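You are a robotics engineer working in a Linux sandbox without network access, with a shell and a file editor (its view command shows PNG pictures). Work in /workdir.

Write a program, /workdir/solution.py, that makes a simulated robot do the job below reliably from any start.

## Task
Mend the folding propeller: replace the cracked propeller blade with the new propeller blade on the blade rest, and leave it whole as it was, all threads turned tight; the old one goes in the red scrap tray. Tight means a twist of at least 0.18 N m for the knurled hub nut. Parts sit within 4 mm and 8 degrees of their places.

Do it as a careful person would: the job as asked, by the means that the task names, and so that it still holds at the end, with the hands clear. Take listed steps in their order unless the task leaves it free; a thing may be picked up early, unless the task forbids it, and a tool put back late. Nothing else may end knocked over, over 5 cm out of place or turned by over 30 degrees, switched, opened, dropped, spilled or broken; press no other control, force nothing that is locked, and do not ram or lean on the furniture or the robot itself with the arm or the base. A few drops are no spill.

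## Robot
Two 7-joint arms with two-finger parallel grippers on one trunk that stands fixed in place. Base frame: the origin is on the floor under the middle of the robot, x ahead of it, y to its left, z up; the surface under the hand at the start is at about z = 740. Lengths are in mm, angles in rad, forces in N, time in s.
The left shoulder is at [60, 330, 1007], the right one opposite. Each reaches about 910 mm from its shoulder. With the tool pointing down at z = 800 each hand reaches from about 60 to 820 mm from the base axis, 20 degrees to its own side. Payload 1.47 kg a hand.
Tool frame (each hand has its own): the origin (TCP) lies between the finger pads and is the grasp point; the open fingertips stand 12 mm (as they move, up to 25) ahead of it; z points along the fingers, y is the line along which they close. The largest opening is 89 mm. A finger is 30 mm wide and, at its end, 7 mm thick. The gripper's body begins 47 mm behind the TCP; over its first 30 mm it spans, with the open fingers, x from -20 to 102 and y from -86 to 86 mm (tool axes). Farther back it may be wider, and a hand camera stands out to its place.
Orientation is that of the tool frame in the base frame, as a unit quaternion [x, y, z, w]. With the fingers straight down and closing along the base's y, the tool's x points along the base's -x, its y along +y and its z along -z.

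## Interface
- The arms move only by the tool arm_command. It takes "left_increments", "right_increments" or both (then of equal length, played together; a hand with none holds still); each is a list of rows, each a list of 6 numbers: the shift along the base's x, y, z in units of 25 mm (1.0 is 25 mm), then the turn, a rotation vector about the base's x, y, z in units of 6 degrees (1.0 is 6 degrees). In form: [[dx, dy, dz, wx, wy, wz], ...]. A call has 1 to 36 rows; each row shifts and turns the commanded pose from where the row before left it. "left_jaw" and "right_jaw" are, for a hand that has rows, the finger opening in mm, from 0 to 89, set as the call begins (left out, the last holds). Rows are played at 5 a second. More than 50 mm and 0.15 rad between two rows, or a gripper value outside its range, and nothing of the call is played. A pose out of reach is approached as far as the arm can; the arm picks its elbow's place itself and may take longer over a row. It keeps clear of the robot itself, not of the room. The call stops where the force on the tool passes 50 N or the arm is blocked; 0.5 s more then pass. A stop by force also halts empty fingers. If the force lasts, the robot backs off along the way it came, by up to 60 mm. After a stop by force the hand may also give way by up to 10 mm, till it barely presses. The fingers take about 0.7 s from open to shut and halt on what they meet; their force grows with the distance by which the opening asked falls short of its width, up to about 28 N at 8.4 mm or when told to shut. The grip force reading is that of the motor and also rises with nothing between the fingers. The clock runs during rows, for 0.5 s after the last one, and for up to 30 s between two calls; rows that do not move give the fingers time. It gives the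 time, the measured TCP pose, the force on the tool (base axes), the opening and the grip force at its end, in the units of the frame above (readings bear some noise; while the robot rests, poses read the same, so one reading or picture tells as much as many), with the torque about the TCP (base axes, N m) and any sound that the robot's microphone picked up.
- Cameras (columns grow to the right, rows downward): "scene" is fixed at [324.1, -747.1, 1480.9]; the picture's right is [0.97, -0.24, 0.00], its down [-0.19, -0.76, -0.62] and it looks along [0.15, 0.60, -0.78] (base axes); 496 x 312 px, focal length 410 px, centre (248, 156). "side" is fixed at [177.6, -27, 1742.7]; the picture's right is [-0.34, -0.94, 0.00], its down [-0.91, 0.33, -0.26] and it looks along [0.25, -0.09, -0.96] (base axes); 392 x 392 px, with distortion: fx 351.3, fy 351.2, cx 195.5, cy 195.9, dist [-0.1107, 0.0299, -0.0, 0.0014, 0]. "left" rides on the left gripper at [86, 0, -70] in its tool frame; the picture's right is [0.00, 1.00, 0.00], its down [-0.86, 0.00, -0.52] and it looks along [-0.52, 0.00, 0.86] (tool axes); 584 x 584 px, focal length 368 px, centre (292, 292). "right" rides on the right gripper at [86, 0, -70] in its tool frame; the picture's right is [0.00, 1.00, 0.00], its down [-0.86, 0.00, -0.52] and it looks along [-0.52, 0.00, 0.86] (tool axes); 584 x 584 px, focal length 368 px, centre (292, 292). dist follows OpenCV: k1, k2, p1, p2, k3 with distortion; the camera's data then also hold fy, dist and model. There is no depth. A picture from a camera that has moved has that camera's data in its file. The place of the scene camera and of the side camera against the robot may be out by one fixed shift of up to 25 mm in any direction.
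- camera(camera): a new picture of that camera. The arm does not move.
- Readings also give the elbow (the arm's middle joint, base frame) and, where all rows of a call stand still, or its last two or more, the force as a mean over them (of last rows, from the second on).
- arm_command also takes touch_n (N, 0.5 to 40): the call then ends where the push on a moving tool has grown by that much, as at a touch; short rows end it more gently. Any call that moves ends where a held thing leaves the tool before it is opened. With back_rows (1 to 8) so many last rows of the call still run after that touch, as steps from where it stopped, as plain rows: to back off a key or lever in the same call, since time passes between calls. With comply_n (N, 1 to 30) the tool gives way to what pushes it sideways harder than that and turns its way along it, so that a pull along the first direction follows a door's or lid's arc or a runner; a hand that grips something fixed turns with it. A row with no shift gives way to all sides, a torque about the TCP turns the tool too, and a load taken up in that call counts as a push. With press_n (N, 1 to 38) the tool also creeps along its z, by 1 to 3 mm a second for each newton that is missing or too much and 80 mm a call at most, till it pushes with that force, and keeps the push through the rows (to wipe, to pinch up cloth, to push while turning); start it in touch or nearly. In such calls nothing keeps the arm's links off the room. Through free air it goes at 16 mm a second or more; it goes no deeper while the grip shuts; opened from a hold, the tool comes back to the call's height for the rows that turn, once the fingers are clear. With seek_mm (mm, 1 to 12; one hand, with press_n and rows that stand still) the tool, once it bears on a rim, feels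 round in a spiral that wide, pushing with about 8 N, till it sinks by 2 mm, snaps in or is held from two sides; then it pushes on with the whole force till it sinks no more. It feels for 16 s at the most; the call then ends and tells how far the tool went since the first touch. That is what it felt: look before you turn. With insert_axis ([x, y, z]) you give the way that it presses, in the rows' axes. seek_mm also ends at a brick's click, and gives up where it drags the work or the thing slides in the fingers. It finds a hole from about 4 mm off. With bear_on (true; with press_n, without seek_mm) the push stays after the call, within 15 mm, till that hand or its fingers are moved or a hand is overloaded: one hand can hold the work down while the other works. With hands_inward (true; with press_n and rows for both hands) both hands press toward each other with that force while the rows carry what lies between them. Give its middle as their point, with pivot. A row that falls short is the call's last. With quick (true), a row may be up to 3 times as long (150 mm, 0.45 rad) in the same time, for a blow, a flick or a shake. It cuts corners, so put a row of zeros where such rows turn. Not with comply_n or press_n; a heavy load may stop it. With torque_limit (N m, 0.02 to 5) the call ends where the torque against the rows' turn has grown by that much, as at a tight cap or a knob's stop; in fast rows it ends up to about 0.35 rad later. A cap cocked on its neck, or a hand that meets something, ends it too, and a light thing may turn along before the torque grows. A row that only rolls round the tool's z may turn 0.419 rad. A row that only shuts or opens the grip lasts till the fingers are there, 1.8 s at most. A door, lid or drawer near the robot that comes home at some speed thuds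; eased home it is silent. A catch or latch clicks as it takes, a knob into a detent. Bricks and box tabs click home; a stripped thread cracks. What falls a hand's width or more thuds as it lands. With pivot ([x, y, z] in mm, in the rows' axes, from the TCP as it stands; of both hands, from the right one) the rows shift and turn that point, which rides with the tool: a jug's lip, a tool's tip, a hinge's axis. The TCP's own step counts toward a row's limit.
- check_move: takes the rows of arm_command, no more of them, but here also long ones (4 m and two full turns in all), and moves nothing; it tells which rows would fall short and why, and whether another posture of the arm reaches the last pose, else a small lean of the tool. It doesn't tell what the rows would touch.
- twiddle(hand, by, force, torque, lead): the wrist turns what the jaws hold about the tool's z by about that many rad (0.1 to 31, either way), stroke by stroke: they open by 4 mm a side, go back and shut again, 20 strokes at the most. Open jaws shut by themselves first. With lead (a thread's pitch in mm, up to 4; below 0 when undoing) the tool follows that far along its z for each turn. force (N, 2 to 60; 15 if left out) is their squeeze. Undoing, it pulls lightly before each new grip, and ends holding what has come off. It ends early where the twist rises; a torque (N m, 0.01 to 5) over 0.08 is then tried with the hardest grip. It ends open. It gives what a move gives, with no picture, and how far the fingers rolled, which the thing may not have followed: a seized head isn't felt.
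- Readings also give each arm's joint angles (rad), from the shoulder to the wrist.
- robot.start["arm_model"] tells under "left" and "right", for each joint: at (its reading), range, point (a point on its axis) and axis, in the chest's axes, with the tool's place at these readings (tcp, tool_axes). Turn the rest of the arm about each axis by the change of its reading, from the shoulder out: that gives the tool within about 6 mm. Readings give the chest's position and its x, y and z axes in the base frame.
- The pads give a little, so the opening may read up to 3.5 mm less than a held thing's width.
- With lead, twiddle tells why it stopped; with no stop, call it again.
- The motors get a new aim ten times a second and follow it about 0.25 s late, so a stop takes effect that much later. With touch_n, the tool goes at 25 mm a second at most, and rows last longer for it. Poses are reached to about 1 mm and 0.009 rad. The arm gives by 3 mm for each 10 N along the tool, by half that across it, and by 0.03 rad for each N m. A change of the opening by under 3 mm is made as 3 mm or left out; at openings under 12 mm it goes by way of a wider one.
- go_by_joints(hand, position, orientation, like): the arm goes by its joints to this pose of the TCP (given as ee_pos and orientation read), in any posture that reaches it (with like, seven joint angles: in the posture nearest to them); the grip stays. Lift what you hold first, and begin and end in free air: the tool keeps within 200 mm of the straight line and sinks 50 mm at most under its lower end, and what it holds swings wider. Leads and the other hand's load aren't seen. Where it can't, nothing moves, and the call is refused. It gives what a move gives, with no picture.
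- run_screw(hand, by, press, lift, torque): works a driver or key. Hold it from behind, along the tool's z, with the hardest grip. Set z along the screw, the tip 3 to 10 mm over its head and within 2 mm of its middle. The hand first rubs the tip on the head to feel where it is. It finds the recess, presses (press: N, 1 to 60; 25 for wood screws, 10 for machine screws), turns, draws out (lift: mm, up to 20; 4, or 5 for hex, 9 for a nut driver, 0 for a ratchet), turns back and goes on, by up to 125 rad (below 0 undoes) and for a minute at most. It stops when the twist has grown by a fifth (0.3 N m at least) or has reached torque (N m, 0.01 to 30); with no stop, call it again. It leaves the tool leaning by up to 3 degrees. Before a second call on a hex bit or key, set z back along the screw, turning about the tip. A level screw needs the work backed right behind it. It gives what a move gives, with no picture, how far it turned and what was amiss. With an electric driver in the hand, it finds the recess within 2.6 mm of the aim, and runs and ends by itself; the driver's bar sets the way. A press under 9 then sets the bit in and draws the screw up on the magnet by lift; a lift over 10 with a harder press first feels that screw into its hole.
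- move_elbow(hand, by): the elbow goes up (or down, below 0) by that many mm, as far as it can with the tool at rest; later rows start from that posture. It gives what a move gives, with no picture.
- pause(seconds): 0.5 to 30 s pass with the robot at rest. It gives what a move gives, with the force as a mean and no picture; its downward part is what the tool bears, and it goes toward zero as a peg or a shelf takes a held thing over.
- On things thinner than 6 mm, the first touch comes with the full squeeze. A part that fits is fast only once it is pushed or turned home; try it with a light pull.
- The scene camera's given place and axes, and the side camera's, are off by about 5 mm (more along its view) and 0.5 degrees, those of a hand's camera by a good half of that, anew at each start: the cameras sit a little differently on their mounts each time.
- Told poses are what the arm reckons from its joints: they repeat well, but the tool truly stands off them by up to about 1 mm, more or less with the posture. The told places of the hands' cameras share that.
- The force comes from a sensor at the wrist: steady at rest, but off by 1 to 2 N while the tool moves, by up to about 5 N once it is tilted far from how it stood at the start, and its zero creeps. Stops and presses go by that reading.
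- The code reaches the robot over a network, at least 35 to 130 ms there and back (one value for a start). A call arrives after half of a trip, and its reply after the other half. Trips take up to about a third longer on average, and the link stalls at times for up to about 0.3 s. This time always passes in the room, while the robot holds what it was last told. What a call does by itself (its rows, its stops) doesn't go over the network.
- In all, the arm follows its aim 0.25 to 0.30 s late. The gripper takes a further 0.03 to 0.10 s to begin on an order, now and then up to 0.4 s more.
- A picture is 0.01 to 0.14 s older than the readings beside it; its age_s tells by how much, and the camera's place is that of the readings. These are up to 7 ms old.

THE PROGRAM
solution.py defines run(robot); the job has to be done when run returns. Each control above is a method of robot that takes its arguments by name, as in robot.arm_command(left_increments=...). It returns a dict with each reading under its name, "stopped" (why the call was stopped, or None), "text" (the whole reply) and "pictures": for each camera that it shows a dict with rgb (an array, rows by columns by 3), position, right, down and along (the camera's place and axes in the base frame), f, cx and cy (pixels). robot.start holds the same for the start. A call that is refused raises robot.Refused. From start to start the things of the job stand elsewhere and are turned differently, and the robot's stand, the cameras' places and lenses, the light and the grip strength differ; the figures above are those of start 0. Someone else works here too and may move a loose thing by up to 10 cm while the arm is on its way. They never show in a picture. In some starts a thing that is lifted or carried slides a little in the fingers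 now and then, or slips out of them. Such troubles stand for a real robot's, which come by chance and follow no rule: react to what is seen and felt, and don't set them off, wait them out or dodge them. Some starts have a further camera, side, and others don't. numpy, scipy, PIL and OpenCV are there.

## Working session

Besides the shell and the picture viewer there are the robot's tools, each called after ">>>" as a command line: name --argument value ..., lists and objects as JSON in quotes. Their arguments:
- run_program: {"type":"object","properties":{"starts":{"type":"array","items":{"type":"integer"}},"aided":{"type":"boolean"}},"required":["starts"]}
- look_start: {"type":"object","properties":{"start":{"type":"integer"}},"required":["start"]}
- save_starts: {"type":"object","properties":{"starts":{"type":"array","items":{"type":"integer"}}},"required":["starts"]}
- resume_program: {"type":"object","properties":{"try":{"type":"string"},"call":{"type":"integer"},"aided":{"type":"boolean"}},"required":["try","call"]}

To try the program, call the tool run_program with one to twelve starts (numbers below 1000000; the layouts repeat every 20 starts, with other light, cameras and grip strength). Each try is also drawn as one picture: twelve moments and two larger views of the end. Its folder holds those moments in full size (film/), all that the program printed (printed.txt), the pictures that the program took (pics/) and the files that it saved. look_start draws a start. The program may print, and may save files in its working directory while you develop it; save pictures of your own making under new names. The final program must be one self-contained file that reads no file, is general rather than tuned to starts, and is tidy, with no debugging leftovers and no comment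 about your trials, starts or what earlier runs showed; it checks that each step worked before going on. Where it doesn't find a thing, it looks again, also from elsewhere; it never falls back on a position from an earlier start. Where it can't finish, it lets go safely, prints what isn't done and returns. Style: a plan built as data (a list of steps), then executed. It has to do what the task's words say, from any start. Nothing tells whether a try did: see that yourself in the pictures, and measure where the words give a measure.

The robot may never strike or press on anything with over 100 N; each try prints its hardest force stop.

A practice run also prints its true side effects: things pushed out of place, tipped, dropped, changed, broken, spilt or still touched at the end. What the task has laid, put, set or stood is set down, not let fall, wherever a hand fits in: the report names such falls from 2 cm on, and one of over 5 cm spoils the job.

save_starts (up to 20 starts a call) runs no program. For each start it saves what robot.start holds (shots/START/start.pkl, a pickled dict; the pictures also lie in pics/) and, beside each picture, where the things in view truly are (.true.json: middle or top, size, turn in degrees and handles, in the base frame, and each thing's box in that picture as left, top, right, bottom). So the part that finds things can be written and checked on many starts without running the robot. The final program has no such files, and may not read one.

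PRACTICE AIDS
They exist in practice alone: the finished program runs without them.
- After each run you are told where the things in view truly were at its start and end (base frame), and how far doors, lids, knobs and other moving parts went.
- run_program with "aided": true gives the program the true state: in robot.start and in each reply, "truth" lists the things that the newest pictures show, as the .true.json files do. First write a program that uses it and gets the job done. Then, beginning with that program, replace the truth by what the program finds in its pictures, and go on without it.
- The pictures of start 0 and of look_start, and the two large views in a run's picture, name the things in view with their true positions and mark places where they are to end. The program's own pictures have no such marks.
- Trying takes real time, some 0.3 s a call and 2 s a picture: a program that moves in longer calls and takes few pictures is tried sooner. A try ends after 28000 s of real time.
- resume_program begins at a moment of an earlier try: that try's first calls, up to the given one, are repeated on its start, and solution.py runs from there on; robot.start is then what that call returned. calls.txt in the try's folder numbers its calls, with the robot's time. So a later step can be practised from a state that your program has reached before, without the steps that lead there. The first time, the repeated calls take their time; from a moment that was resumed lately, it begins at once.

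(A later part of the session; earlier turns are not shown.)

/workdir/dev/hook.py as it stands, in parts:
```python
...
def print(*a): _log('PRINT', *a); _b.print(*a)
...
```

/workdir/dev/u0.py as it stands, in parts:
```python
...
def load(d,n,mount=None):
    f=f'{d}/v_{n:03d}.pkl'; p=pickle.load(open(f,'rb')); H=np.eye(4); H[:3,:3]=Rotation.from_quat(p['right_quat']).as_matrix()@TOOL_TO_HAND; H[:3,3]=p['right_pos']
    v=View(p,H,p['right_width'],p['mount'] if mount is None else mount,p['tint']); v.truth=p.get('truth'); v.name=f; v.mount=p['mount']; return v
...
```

>>> run_program --starts '[146,147,148,149,150,151,152,153,154,155,156,157]'

```text
start 146: the program ran to its end; ended at 809 s after 240 calls; force stops 0; side effects: none; picture: runs/048_start146/film.png
truly, at the start (base frame, mm): motor stand middle [598.0, -174.0, 795.0], turned -103.0 degrees; propeller blade middle [348.0, -337.0, 744.0], turned -120.0 degrees; propeller blade middle [622.0, -70.0, 804.0], turned 77.0 degrees; blade clamp middle [598.0, -174.0, 817.0], turned -103.0 degrees; spinner cap middle [598.0, -174.0, 842.0], turned -103.0 degrees; cracked propeller blade middle [574.0, -277.0, 804.0], turned -103.0 degrees; red scrap tray top [388.0, 74.0, 744.0], turned -90.0 degrees; red scrap tray middle [388.0, 74.0, 755.0], turned -90.0 degrees; blade rest middle [400.0, -463.0, 751.0], turned -115.0 degrees
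truly, at the end (base frame, mm): motor stand middle [598.0, -174.0, 795.0], turned -103.0 degrees; propeller blade middle [573.0, -277.0, 804.0], turned -103.0 degrees; propeller blade middle [621.0, -70.0, 804.0], turned 77.0 degrees; blade clamp middle [598.0, -174.0, 817.0], turned -103.0 degrees; spinner cap middle [598.0, -174.0, 842.0], turned -103.0 degrees; cracked propeller blade middle [388.0, 63.0, 748.0], turned -90.0 degrees; red scrap tray top [388.0, 74.0, 744.0], turned -90.0 degrees; leaflet middle [817.0, -291.0, 873.0], turned -96.0 degrees; red scrap tray middle [388.0, 74.0, 755.0], turned -90.0 degrees; blade rest middle [400.0, -463.0, 751.0], turned -115.0 degrees
While trying to put the blade clamp back: the fingers did not close on the blade clamp.
The propeller is mended, and the cracked blade is in the scrap tray.

start 147: the program ran to its end; ended at 756 s after 224 calls; force stops 0; side effects: none; picture: runs/048_start147/film.png
truly, at the start (base frame, mm): motor stand middle [384.0, -132.0, 795.0], turned -103.0 degrees; propeller blade middle [407.0, -381.0, 753.0], turned -92.0 degrees; propeller blade middle [408.0, -29.0, 804.0], turned 77.0 degrees; blade clamp middle [384.0, -132.0, 817.0], turned -103.0 degrees; spinner cap middle [384.0, -132.0, 842.0], turned -103.0 degrees; cracked propeller blade middle [359.0, -236.0, 804.0], turned -103.0 degrees; red scrap tray top [392.0, 135.0, 744.0], turned -70.0 degrees; red scrap tray middle [392.0, 135.0, 755.0], turned -70.0 degrees; blade rest middle [406.0, -386.0, 751.0], turned -92.0 degrees
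truly, at the end (base frame, mm): motor stand middle [384.0, -133.0, 795.0], turned -103.0 degrees; propeller blade middle [361.0, -236.0, 804.0], turned -102.0 degrees; propeller blade middle [409.0, -29.0, 804.0], turned 76.0 degrees; blade clamp middle [384.0, -132.0, 817.0], turned -104.0 degrees; spinner cap middle [384.0, -133.0, 842.0], turned -103.0 degrees; cracked propeller blade middle [383.0, 141.0, 748.0], turned -74.0 degrees; red scrap tray top [392.0, 135.0, 744.0], turned -70.0 degrees; blade rest middle [407.0, -386.0, 751.0], turned -92.0 degrees; red scrap tray middle [392.0, 135.0, 755.0], turned -70.0 degrees
The propeller is mended, and the cracked blade is in the scrap tray.

start 148: the program ran to its end; ended at 781 s after 232 calls; force stops 0; side effects: none; picture: runs/048_start148/film.png
truly, at the start (base frame, mm): motor stand middle [432.0, -351.0, 795.0], turned -44.0 degrees; propeller blade middle [288.0, -494.0, 753.0], turned -90.0 degrees; propeller blade middle [355.0, -277.0, 804.0], turned 136.0 degrees; blade clamp middle [432.0, -351.0, 817.0], turned -44.0 degrees; spinner cap middle [432.0, -351.0, 842.0], turned -44.0 degrees; cracked propeller blade middle [509.0, -424.0, 804.0], turned -44.0 degrees; red scrap tray top [297.0, 36.0, 744.0], turned -84.0 degrees; blade rest middle [288.0, -500.0, 751.0], turned -90.0 degrees; red scrap tray middle [297.0, 36.0, 755.0], turned -84.0 degrees; leaflet middle [746.0, -313.0, 873.0], turned -96.0 degrees; orange t-shirt middle [704.0, -708.0, 786.0], its own corners (two of the hem, then the upper outer ends) [[803.0, -751.0, 742.0], [771.0, -733.0, 741.0], [801.0, -669.0, 770.0], [800.0, -683.0, 744.0]], the middle of its top edge [645.0, -687.0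, 819.0], 12% lying open
truly, at the end (base frame, mm): motor stand middle [431.0, -351.0, 795.0], turned -44.0 degrees; propeller blade middle [508.0, -424.0, 804.0], turned -44.0 degrees; propeller blade middle [354.0, -278.0, 804.0], turned 137.0 degrees; blade clamp middle [432.0, -351.0, 817.0], turned -44.0 degrees; spinner cap middle [431.0, -351.0, 842.0], turned -35.0 degrees; cracked propeller blade middle [297.0, 35.0, 748.0], turned -85.0 degrees; red scrap tray top [297.0, 36.0, 744.0], turned -84.0 degrees; blade rest middle [287.0, -499.0, 751.0], turned -90.0 degrees; leaflet middle [746.0, -313.0, 873.0], turned -96.0 degrees
The propeller is mended, and the cracked blade is in the scrap tray.

start 149: the program ran to its end; ended at 857 s after 254 calls; force stops 0; side effects: none; picture: runs/048_start149/film.png
truly, at the start (base frame, mm): motor stand middle [484.0, -220.0, 795.0], turned -91.0 degrees; propeller blade middle [346.0, -145.0, 749.0], turned 116.0 degrees; propeller blade middle [486.0, -114.0, 804.0], turned 89.0 degrees; blade clamp middle [484.0, -220.0, 817.0], turned -91.0 degrees; spinner cap middle [484.0, -220.0, 842.0], turned -91.0 degrees; cracked propeller blade middle [482.0, -327.0, 804.0], turned -91.0 degrees; red scrap tray top [321.0, 256.0, 744.0], turned -79.0 degrees; leaflet middle [717.0, -40.0, 873.0], turned -91.0 degrees; red scrap tray middle [321.0, 256.0, 755.0], turned -79.0 degrees; blade rest middle [333.0, -271.0, 751.0], turned -95.0 degrees; orange t-shirt middle [754.0, -508.0, 786.0], its own corners (two of the hem, then the upper outer ends) [[852.0, -551.0, 742.0], [820.0, -533.0, 741.0], [850.0, -469.0, 770.0], [850.0, -483.0, 744.0]], the middle of its top edge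 [695.0, -487.0, 819.0], 12% lying open
truly, at the end (base frame, mm): motor stand middle [483.0, -220.0, 795.0], turned -91.0 degrees; propeller blade middle [482.0, -327.0, 804.0], turned -91.0 degrees; propeller blade middle [485.0, -114.0, 804.0], turned 89.0 degrees; blade clamp middle [484.0, -221.0, 817.0], turned -91.0 degrees; spinner cap middle [483.0, -220.0, 842.0], turned -91.0 degrees; cracked propeller blade middle [321.0, 257.0, 748.0], turned 101.0 degrees; red scrap tray top [321.0, 256.0, 744.0], turned -79.0 degrees; blade rest middle [337.0, -269.0, 751.0], turned -94.0 degrees; leaflet middle [717.0, -40.0, 873.0], turned -91.0 degrees
The propeller is mended, and the cracked blade is in the scrap tray.

start 150: the program ran to its end; ended at 766 s after 227 calls; force stops 0; side effects: none; picture: runs/048_start150/film.png
truly, at the start (base frame, mm): motor stand middle [463.0, -144.0, 795.0], turned -105.0 degrees; propeller blade middle [286.0, -312.0, 753.0], turned -119.0 degrees; propeller blade middle [490.0, -41.0, 804.0], turned 75.0 degrees; blade clamp middle [463.0, -144.0, 817.0], turned -105.0 degrees; spinner cap middle [463.0, -144.0, 842.0], turned -105.0 degrees; cracked propeller blade middle [436.0, -247.0, 804.0], turned -105.0 degrees; red scrap tray top [289.0, 284.0, 744.0], turned -99.0 degrees; blade rest middle [283.0, -316.0, 751.0], turned -119.0 degrees; red scrap tray middle [289.0, 284.0, 755.0], turned -99.0 degrees; leaflet middle [739.0, -127.0, 873.0], turned -105.0 degrees; orange t-shirt middle [704.0, -509.0, 786.0], its own corners (two of the hem, then the upper outer ends) [[802.0, -552.0, 742.0], [770.0, -533.0, 741.0], [800.0, -469.0, 770.0], [800.0, -483.0, 744.0]], the middle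 of its top edge [645.0, -487.0, 819.0], 12% lying open; chequered cloth middle [738.0, 319.0, 768.0], its own corners [[625.0, 377.0, 747.0], [640.0, 299.0, 743.0], [801.0, 195.0, 749.0], [891.0, 313.0, 756.0]], 20% lying open
truly, at the end (base frame, mm): motor stand middle [463.0, -144.0, 795.0], turned -105.0 degrees; propeller blade middle [435.0, -247.0, 804.0], turned -105.0 degrees; propeller blade middle [490.0, -41.0, 804.0], turned 76.0 degrees; blade clamp middle [463.0, -144.0, 817.0], turned -105.0 degrees; spinner cap middle [463.0, -144.0, 842.0], turned -105.0 degrees; cracked propeller blade middle [286.0, 296.0, 748.0], turned 85.0 degrees; red scrap tray top [289.0, 284.0, 744.0], turned -99.0 degrees; leaflet middle [739.0, -127.0, 873.0], turned -105.0 degrees; blade rest middle [283.0, -317.0, 751.0], turned -119.0 degrees
The propeller is mended, and the cracked blade is in the scrap tray.

start 151: the program ran to its end; ended at 873 s after 256 calls; force stops 0; side effects: none; picture: runs/048_start151/film.png
truly, at the start (base frame, mm): motor stand middle [450.0, -56.0, 795.0], turned -38.0 degrees; propeller blade middle [311.0, -319.0, 753.0], turned -94.0 degrees; propeller blade middle [366.0, 9.0, 804.0], turned 142.0 degrees; blade clamp middle [450.0, -56.0, 817.0], turned -38.0 degrees; spinner cap middle [450.0, -56.0, 842.0], turned -38.0 degrees; cracked propeller blade middle [534.0, -121.0, 804.0], turned -38.0 degrees; red scrap tray top [338.0, 233.0, 744.0], turned -101.0 degrees; red scrap tray middle [338.0, 233.0, 755.0], turned -101.0 degrees; blade rest middle [311.0, -324.0, 751.0], turned -95.0 degrees; leaflet middle [808.0, -79.0, 873.0], turned -93.0 degrees
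truly, at the end (base frame, mm): motor stand middle [450.0, -56.0, 795.0], turned -38.0 degrees; propeller blade middle [534.0, -121.0, 804.0], turned -38.0 degrees; propeller blade middle [366.0, 9.0, 804.0], turned 142.0 degrees; blade clamp middle [450.0, -56.0, 817.0], turned -38.0 degrees; spinner cap middle [450.0, -56.0, 842.0], turned -38.0 degrees; cracked propeller blade middle [332.0, 226.0, 748.0], turned 83.0 degrees; red scrap tray top [338.0, 233.0, 744.0], turned -101.0 degrees; leaflet middle [808.0, -79.0, 873.0], turned -93.0 degrees; blade rest middle [311.0, -324.0, 751.0], turned -95.0 degrees; red scrap tray middle [338.0, 233.0, 755.0], turned -101.0 degrees
The propeller is mended, and the cracked blade is in the scrap tray.

start 152: the program ran to its end; ended at 788 s after 228 calls; force stops 0; side effects: none; picture: runs/048_start152/film.png
truly, at the start (base frame, mm): motor stand middle [509.0, -262.0, 795.0], turned -81.0 degrees; propeller blade middle [371.0, -368.0, 753.0], turned -97.0 degrees; propeller blade middle [494.0, -157.0, 804.0], turned 98.0 degrees; blade clamp middle [509.0, -262.0, 817.0], turned -81.0 degrees; spinner cap middle [509.0, -262.0, 842.0], turned -81.0 degrees; cracked propeller blade middle [525.0, -367.0, 804.0], turned -81.0 degrees; red scrap tray top [332.0, 150.0, 744.0], turned -101.0 degrees; blade rest middle [370.0, -374.0, 751.0], turned -98.0 degrees; red scrap tray middle [332.0, 150.0, 755.0], turned -101.0 degrees; leaflet middle [752.0, -235.0, 873.0], turned -90.0 degrees; orange t-shirt middle [754.0, -609.0, 786.0], its own corners (two of the hem, then the upper outer ends) [[852.0, -652.0, 742.0], [820.0, -633.0, 741.0], [850.0, -569.0, 770.0], [850.0, -583.0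, 744.0]], the middle of its top edge [695.0, -587.0, 819.0], 12% lying open
truly, at the end (base frame, mm): motor stand middle [509.0, -262.0, 795.0], turned -81.0 degrees; propeller blade middle [526.0, -367.0, 804.0], turned -81.0 degrees; propeller blade middle [493.0, -157.0, 804.0], turned 99.0 degrees; blade clamp middle [510.0, -263.0, 817.0], turned -81.0 degrees; spinner cap middle [509.0, -262.0, 842.0], turned -76.0 degrees; cracked propeller blade middle [332.0, 149.0, 748.0], turned -101.0 degrees; red scrap tray top [332.0, 150.0, 744.0], turned -101.0 degrees; leaflet middle [752.0, -235.0, 873.0], turned -90.0 degrees; blade rest middle [369.0, -374.0, 751.0], turned -98.0 degrees
The propeller is mended, and the cracked blade is in the scrap tray.

start 153: the program ran to its end; ended at 795 s after 240 calls; force stops 0; side effects: none; picture: runs/048_start153/film.png
truly, at the start (base frame, mm): motor stand middle [425.0, -21.0, 795.0], turned -92.0 degrees; propeller blade middle [244.0, -335.0, 750.0], turned -121.0 degrees; propeller blade middle [429.0, 86.0, 804.0], turned 88.0 degrees; blade clamp middle [425.0, -21.0, 817.0], turned -92.0 degrees; spinner cap middle [425.0, -21.0, 842.0], turned -92.0 degrees; cracked propeller blade middle [422.0, -127.0, 804.0], turned -92.0 degrees; red scrap tray top [284.0, 134.0, 744.0], turned -87.0 degrees; red scrap tray middle [284.0, 134.0, 755.0], turned -87.0 degrees; leaflet middle [739.0, -193.0, 873.0], turned -85.0 degrees; chequered cloth middle [738.0, 169.0, 768.0], its own corners [[625.0, 227.0, 747.0], [640.0, 149.0, 743.0], [801.0, 45.0, 749.0], [891.0, 163.0, 756.0]], 20% lying open; top plate middle [532.0, 495.0, 764.0], turned -90.0 degrees; thumb nut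 middle [659.0, 475.0, 756.0], turned 90.0 degrees
truly, at the end (base frame, mm): motor stand middle [425.0, -21.0, 795.0], turned -92.0 degrees; propeller blade middle [422.0, -127.0, 804.0], turned -92.0 degrees; propeller blade middle [428.0, 85.0, 804.0], turned 88.0 degrees; blade clamp middle [425.0, -21.0, 817.0], turned -92.0 degrees; spinner cap middle [425.0, -21.0, 842.0], turned -101.0 degrees; cracked propeller blade middle [285.0, 132.0, 748.0], turned -87.0 degrees; red scrap tray top [284.0, 134.0, 744.0], turned -87.0 degrees; red scrap tray middle [284.0, 134.0, 755.0], turned -87.0 degrees; leaflet middle [739.0, -193.0, 873.0], turned -85.0 degrees; chequered cloth middle [738.0, 169.0, 768.0], its own corners [[625.0, 227.0, 747.0], [640.0, 149.0, 743.0], [801.0, 45.0, 749.0], [891.0, 163.0, 756.0]], 20% lying open
The propeller is mended, and the cracked blade is in the scrap tray.

start 154: the program ran to its end; ended at 828 s after 258 calls; force stops 0; side effects: none; picture: runs/048_start154/film.png
truly, at the start (base frame, mm): motor stand middle [464.0, -1.0, 795.0], turned -71.0 degrees; propeller blade middle [455.0, -322.0, 753.0], turned -70.0 degrees; propeller blade middle [431.0, 100.0, 804.0], turned 108.0 degrees; blade clamp middle [464.0, -1.0, 817.0], turned -71.0 degrees; spinner cap middle [464.0, -1.0, 842.0], turned -71.0 degrees; cracked propeller blade middle [498.0, -102.0, 804.0], turned -72.0 degrees; red scrap tray top [440.0, 228.0, 744.0], turned -90.0 degrees; blade rest middle [456.0, -327.0, 751.0], turned -70.0 degrees; red scrap tray middle [440.0, 228.0, 755.0], turned -90.0 degrees
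truly, at the end (base frame, mm): motor stand middle [464.0, -1.0, 795.0], turned -72.0 degrees; propeller blade middle [499.0, -101.0, 804.0], turned -71.0 degrees; propeller blade middle [431.0, 100.0, 804.0], turned 108.0 degrees; blade clamp middle [465.0, 0.0, 817.0], turned -72.0 degrees; spinner cap middle [464.0, -1.0, 842.0], turned -72.0 degrees; cracked propeller blade middle [435.0, 240.0, 748.0], turned 94.0 degrees; red scrap tray top [440.0, 228.0, 744.0], turned -90.0 degrees; red scrap tray middle [440.0, 228.0, 755.0], turned -90.0 degrees; blade rest middle [456.0, -327.0, 751.0], turned -70.0 degrees
The propeller is mended, and the cracked blade is in the scrap tray.

start 155: the program ran to its end; ended at 771 s after 229 calls; force stops 0; side effects: none; picture: runs/048_start155/film.png
truly, at the start (base frame, mm): motor stand middle [507.0, -107.0, 795.0], turned -83.0 degrees; propeller blade middle [277.0, -327.0, 753.0], turned -74.0 degrees; propeller blade middle [494.0, -1.0, 804.0], turned 96.0 degrees; blade clamp middle [506.0, -107.0, 817.0], turned -83.0 degrees; spinner cap middle [507.0, -107.0, 842.0], turned -83.0 degrees; cracked propeller blade middle [519.0, -213.0, 804.0], turned -84.0 degrees; red scrap tray top [284.0, 202.0, 744.0], turned -74.0 degrees; leaflet middle [734.0, -148.0, 873.0], turned -77.0 degrees; orange t-shirt middle [704.0, -558.0, 786.0], its own corners (two of the hem, then the upper outer ends) [[802.0, -601.0, 742.0], [770.0, -583.0, 741.0], [801.0, -519.0, 770.0], [800.0, -533.0, 744.0]], the middle of its top edge [645.0, -537.0, 819.0], 12% lying open; red scrap tray middle [284.0, 202.0, 755.0], turned -74.0 degrees; blade rest middle [278.0, -333.0, 751.0], turned -75.0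 degrees
truly, at the end (base frame, mm): motor stand middle [507.0, -107.0, 795.0], turned -83.0 degrees; propeller blade middle [519.0, -213.0, 804.0], turned -83.0 degrees; propeller blade middle [495.0, -2.0, 804.0], turned 96.0 degrees; blade clamp middle [507.0, -107.0, 817.0], turned -84.0 degrees; spinner cap middle [507.0, -107.0, 842.0], turned -83.0 degrees; cracked propeller blade middle [284.0, 191.0, 748.0], turned -78.0 degrees; red scrap tray top [284.0, 202.0, 744.0], turned -74.0 degrees; leaflet middle [734.0, -148.0, 873.0], turned -77.0 degrees; blade rest middle [279.0, -333.0, 751.0], turned -75.0 degrees
The propeller is mended, and the cracked blade is in the scrap tray.

start 156: the program ran to its end; ended at 740 s after 221 calls; force stops 0; side effects: none; picture: runs/048_start156/film.png
truly, at the start (base frame, mm): motor stand middle [301.0, -32.0, 795.0], turned -86.0 degrees; propeller blade middle [306.0, -333.0, 753.0], turned -55.0 degrees; propeller blade middle [293.0, 74.0, 804.0], turned 94.0 degrees; blade clamp middle [301.0, -32.0, 817.0], turned -86.0 degrees; spinner cap middle [301.0, -32.0, 842.0], turned -86.0 degrees; cracked propeller blade middle [309.0, -138.0, 804.0], turned -86.0 degrees; red scrap tray top [272.0, 200.0, 744.0], turned -87.0 degrees; leaflet middle [691.0, -152.0, 873.0], turned -95.0 degrees; blade rest middle [308.0, -338.0, 751.0], turned -56.0 degrees; red scrap tray middle [272.0, 200.0, 755.0], turned -87.0 degrees; chequered cloth middle [738.0, 269.0, 768.0], its own corners [[625.0, 327.0, 747.0], [640.0, 249.0, 743.0], [801.0, 146.0, 749.0], [891.0, 263.0, 756.0]], 20% lying open
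truly, at the end (base frame, mm): motor stand middle [301.0, -32.0, 795.0], turned -86.0 degrees; propeller blade middle [309.0, -138.0, 804.0], turned -85.0 degrees; propeller blade middle [293.0, 74.0, 804.0], turned 94.0 degrees; blade clamp middle [301.0, -32.0, 817.0], turned -86.0 degrees; spinner cap middle [301.0, -32.0, 842.0], turned -86.0 degrees; cracked propeller blade middle [260.0, 207.0, 748.0], turned -95.0 degrees; red scrap tray top [272.0, 200.0, 744.0], turned -87.0 degrees; red scrap tray middle [272.0, 200.0, 755.0], turned -87.0 degrees; blade rest middle [308.0, -338.0, 751.0], turned -56.0 degrees; leaflet middle [691.0, -152.0, 873.0], turned -95.0 degrees
The propeller is mended, and the cracked blade is in the scrap tray.

start 157: the program ran to its end; ended at 832 s after 259 calls; force stops 0; side effects: none; picture: runs/048_start157/film.png
truly, at the start (base frame, mm): motor stand middle [495.0, 53.0, 795.0], turned -90.0 degrees; propeller blade middle [296.0, -372.0, 753.0], turned -63.0 degrees; propeller blade middle [496.0, 159.0, 804.0], turned 90.0 degrees; blade clamp middle [495.0, 53.0, 817.0], turned -90.0 degrees; spinner cap middle [495.0, 53.0, 842.0], turned -90.0 degrees; cracked propeller blade middle [495.0, -54.0, 804.0], turned -90.0 degrees; red scrap tray top [265.0, 173.0, 744.0], turned -86.0 degrees; leaflet middle [741.0, -102.0, 873.0], turned -79.0 degrees; red scrap tray middle [265.0, 173.0, 755.0], turned -86.0 degrees; blade rest middle [299.0, -377.0, 751.0], turned -63.0 degrees
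truly, at the end (base frame, mm): motor stand middle [495.0, 53.0, 795.0], turned -90.0 degrees; propeller blade middle [495.0, -53.0, 804.0], turned -90.0 degrees; propeller blade middle [497.0, 159.0, 804.0], turned 89.0 degrees; blade clamp middle [495.0, 53.0, 817.0], turned -90.0 degrees; spinner cap middle [495.0, 53.0, 842.0], turned -81.0 degrees; cracked propeller blade middle [266.0, 172.0, 748.0], turned -86.0 degrees; red scrap tray top [265.0, 173.0, 744.0], turned -86.0 degrees; leaflet middle [741.0, -102.0, 873.0], turned -79.0 degrees; red scrap tray middle [265.0, 173.0, 755.0], turned -86.0 degrees; chequered cloth middle [738.0, 269.0, 768.0], its own corners [[625.0, 327.0, 747.0], [640.0, 249.0, 743.0], [801.0, 145.0, 749.0], [891.0, 263.0, 756.0]], 20% lying open
While trying to lift off the blade clamp: the blade clamp slipped out of the fingers.
While trying to put the blade clamp back: the fingers met something over the blade clamp.
The propeller is mended, and the cracked blade is in the scrap tray.
```

```bash
cd /workdir; ls runs/048_start146/film | tail -4; python - <<'EOF'
from PIL import Image, ImageDraw
import glob
W,H=426,266
m=Image.new('RGB',(W*3,H*4))
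for k,d in enumerate(sorted(glob.glob('runs/048_start*'))):
    f=Image.open(d+'/film.png').convert('RGB').crop((960,400,1280,600)).resize((W,H),Image.LANCZOS)
    ImageDraw.Draw(f).text((5,H-14),d[-3:],fill='yellow'); m.paste(f,(k%3*W,k//3*H))
m.save('/tmp/ends.png')
EOF
cmp solution.py dev/solution_048.py && echo same; ls runs/048_start146/pics | wc -l; ls runs/048_start157/pics | wc -l; cat dev/pics.py
```

```text
08_439s.png
09_558s.png
10_724s.png
11_809s.png
same
108
118
import sys,glob,json,cv2,numpy as np
d=sys.argv[1]; T=[]
for n in sys.argv[2:]:
    im=cv2.resize(cv2.imread(f'{d}/pics/{int(n):03d}_right.png'),(440,440),interpolation=cv2.INTER_AREA); j=json.load(open(f'{d}/pics/{int(n):03d}_right.json'))
    cv2.putText(im,f"{n} {np.round(j['position']).astype(int)}",(2,14),0,0.5,(0,255,255),1); T.append(im)
while len(T)%4: T.append(T[0]*0)
cv2.imwrite('/tmp/m.png',np.vstack([np.hstack(T[i:i+4]) for i in range(0,len(T),4)]))
```

View /tmp/ends.png

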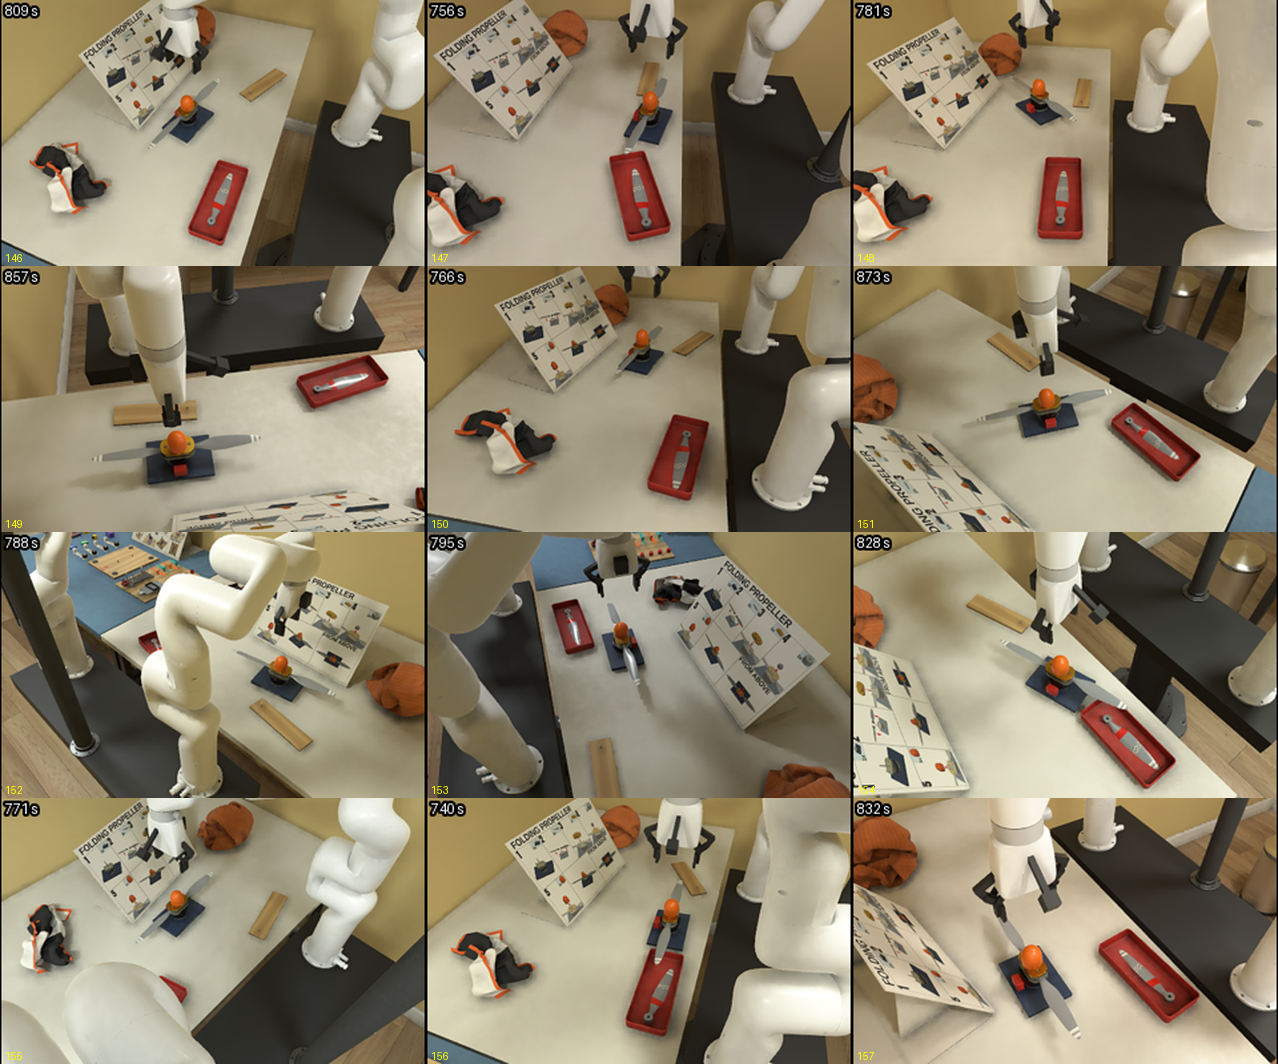

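```bash
cd /workdir; python - <<'EOF'
import glob,json,numpy as np
for s in (146,157):
    d=f'runs/048_start{s}'
    fs=sorted(glob.glob(d+'/pics/*_right.json'))
    print(s,' '.join(f"{f[-14:-11]}:{','.join(str(int(v)) for v in json.load(open(f))['position'])}" for f in fs[19:45]))
EOF
```

```text
146 104:619,-90,958 110:619,-90,984 118:506,-599,889 122:612,-115,948 129:612,-115,985 131:388,237,985 139:389,230,894 143:434,-193,890 149:434,-193,983 153:613,-114,961 160:612,-115,948 163:598,-86,1109 165:598,-259,1109 169:506,-599,888 176:486,-597,1108 178:486,-769,1108 182:471,-506,887 188:470,-507,982 191:618,-88,961 199:618,-88,958 203:437,-592,890 210:436,-592,983 215:618,-88,961 222:619,-89,975 225:598,-86,1109 228:600,-259,1109
157 098:496,141,958 105:496,140,984 114:429,-249,1109 117:429,-421,1109 120:520,-157,888 122:520,-157,888 125:519,-156,890 130:495,113,949 136:495,113,984 138:253,339,984 146:255,339,895 150:220,-222,900 157:220,-223,985 160:494,116,961 168:496,113,948 171:496,141,1109 173:496,-31,1108 176:520,-157,888 182:439,-99,1109 184:438,-272,1108 187:467,-266,883 201:486,-197,889 208:488,-197,983 213:495,140,962 221:496,141,959 225:338,-143,890
```

```bash
cd /workdir; python dev/pics.py runs/048_start146 118 169 176 182; cp /tmp/m.png /tmp/m1.png; python dev/pics.py runs/048_start157 125 176 184 187; python -c "
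import cv2,numpy as np
cv2.imwrite('/tmp/m.png',cv2.resize(np.vstack([cv2.imread('/tmp/m1.png'),cv2.imread('/tmp/m.png')]),None,fx=.75,fy=.75,interpolation=cv2.INTER_AREA))"
```

```text
(no output)
```

View /tmp/m.png

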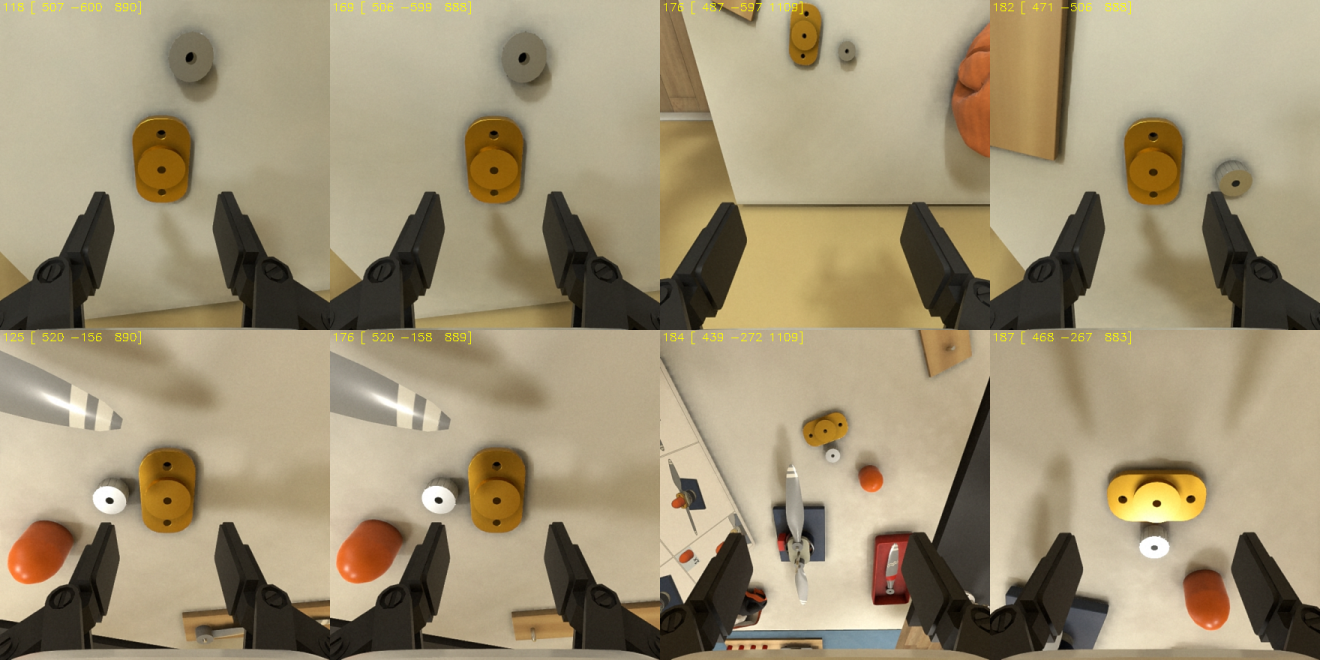

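```bash
cd /workdir; cmp solution.py dev/solution_048.py && echo 'same file as the last run'; grep -n '^import\|^from' solution.py; grep -niE '(#|""").*\b(trial|debug|todo|earlier run|start [0-9]+|aided|truth)\b' solution.py; grep -nE '\bopen\(|pickle|imread|np\.load|imwrite' solution.py; python -c "import ast;ast.parse(open('solution.py').read());print('parses')"
```

```text
same file as the last run
9:import copy
10:import itertools
11:from collections import namedtuple
12:from dataclasses import dataclass, replace
14:import cv2
15:import numpy as np
16:from scipy.spatial.transform import Rotation
parses
```

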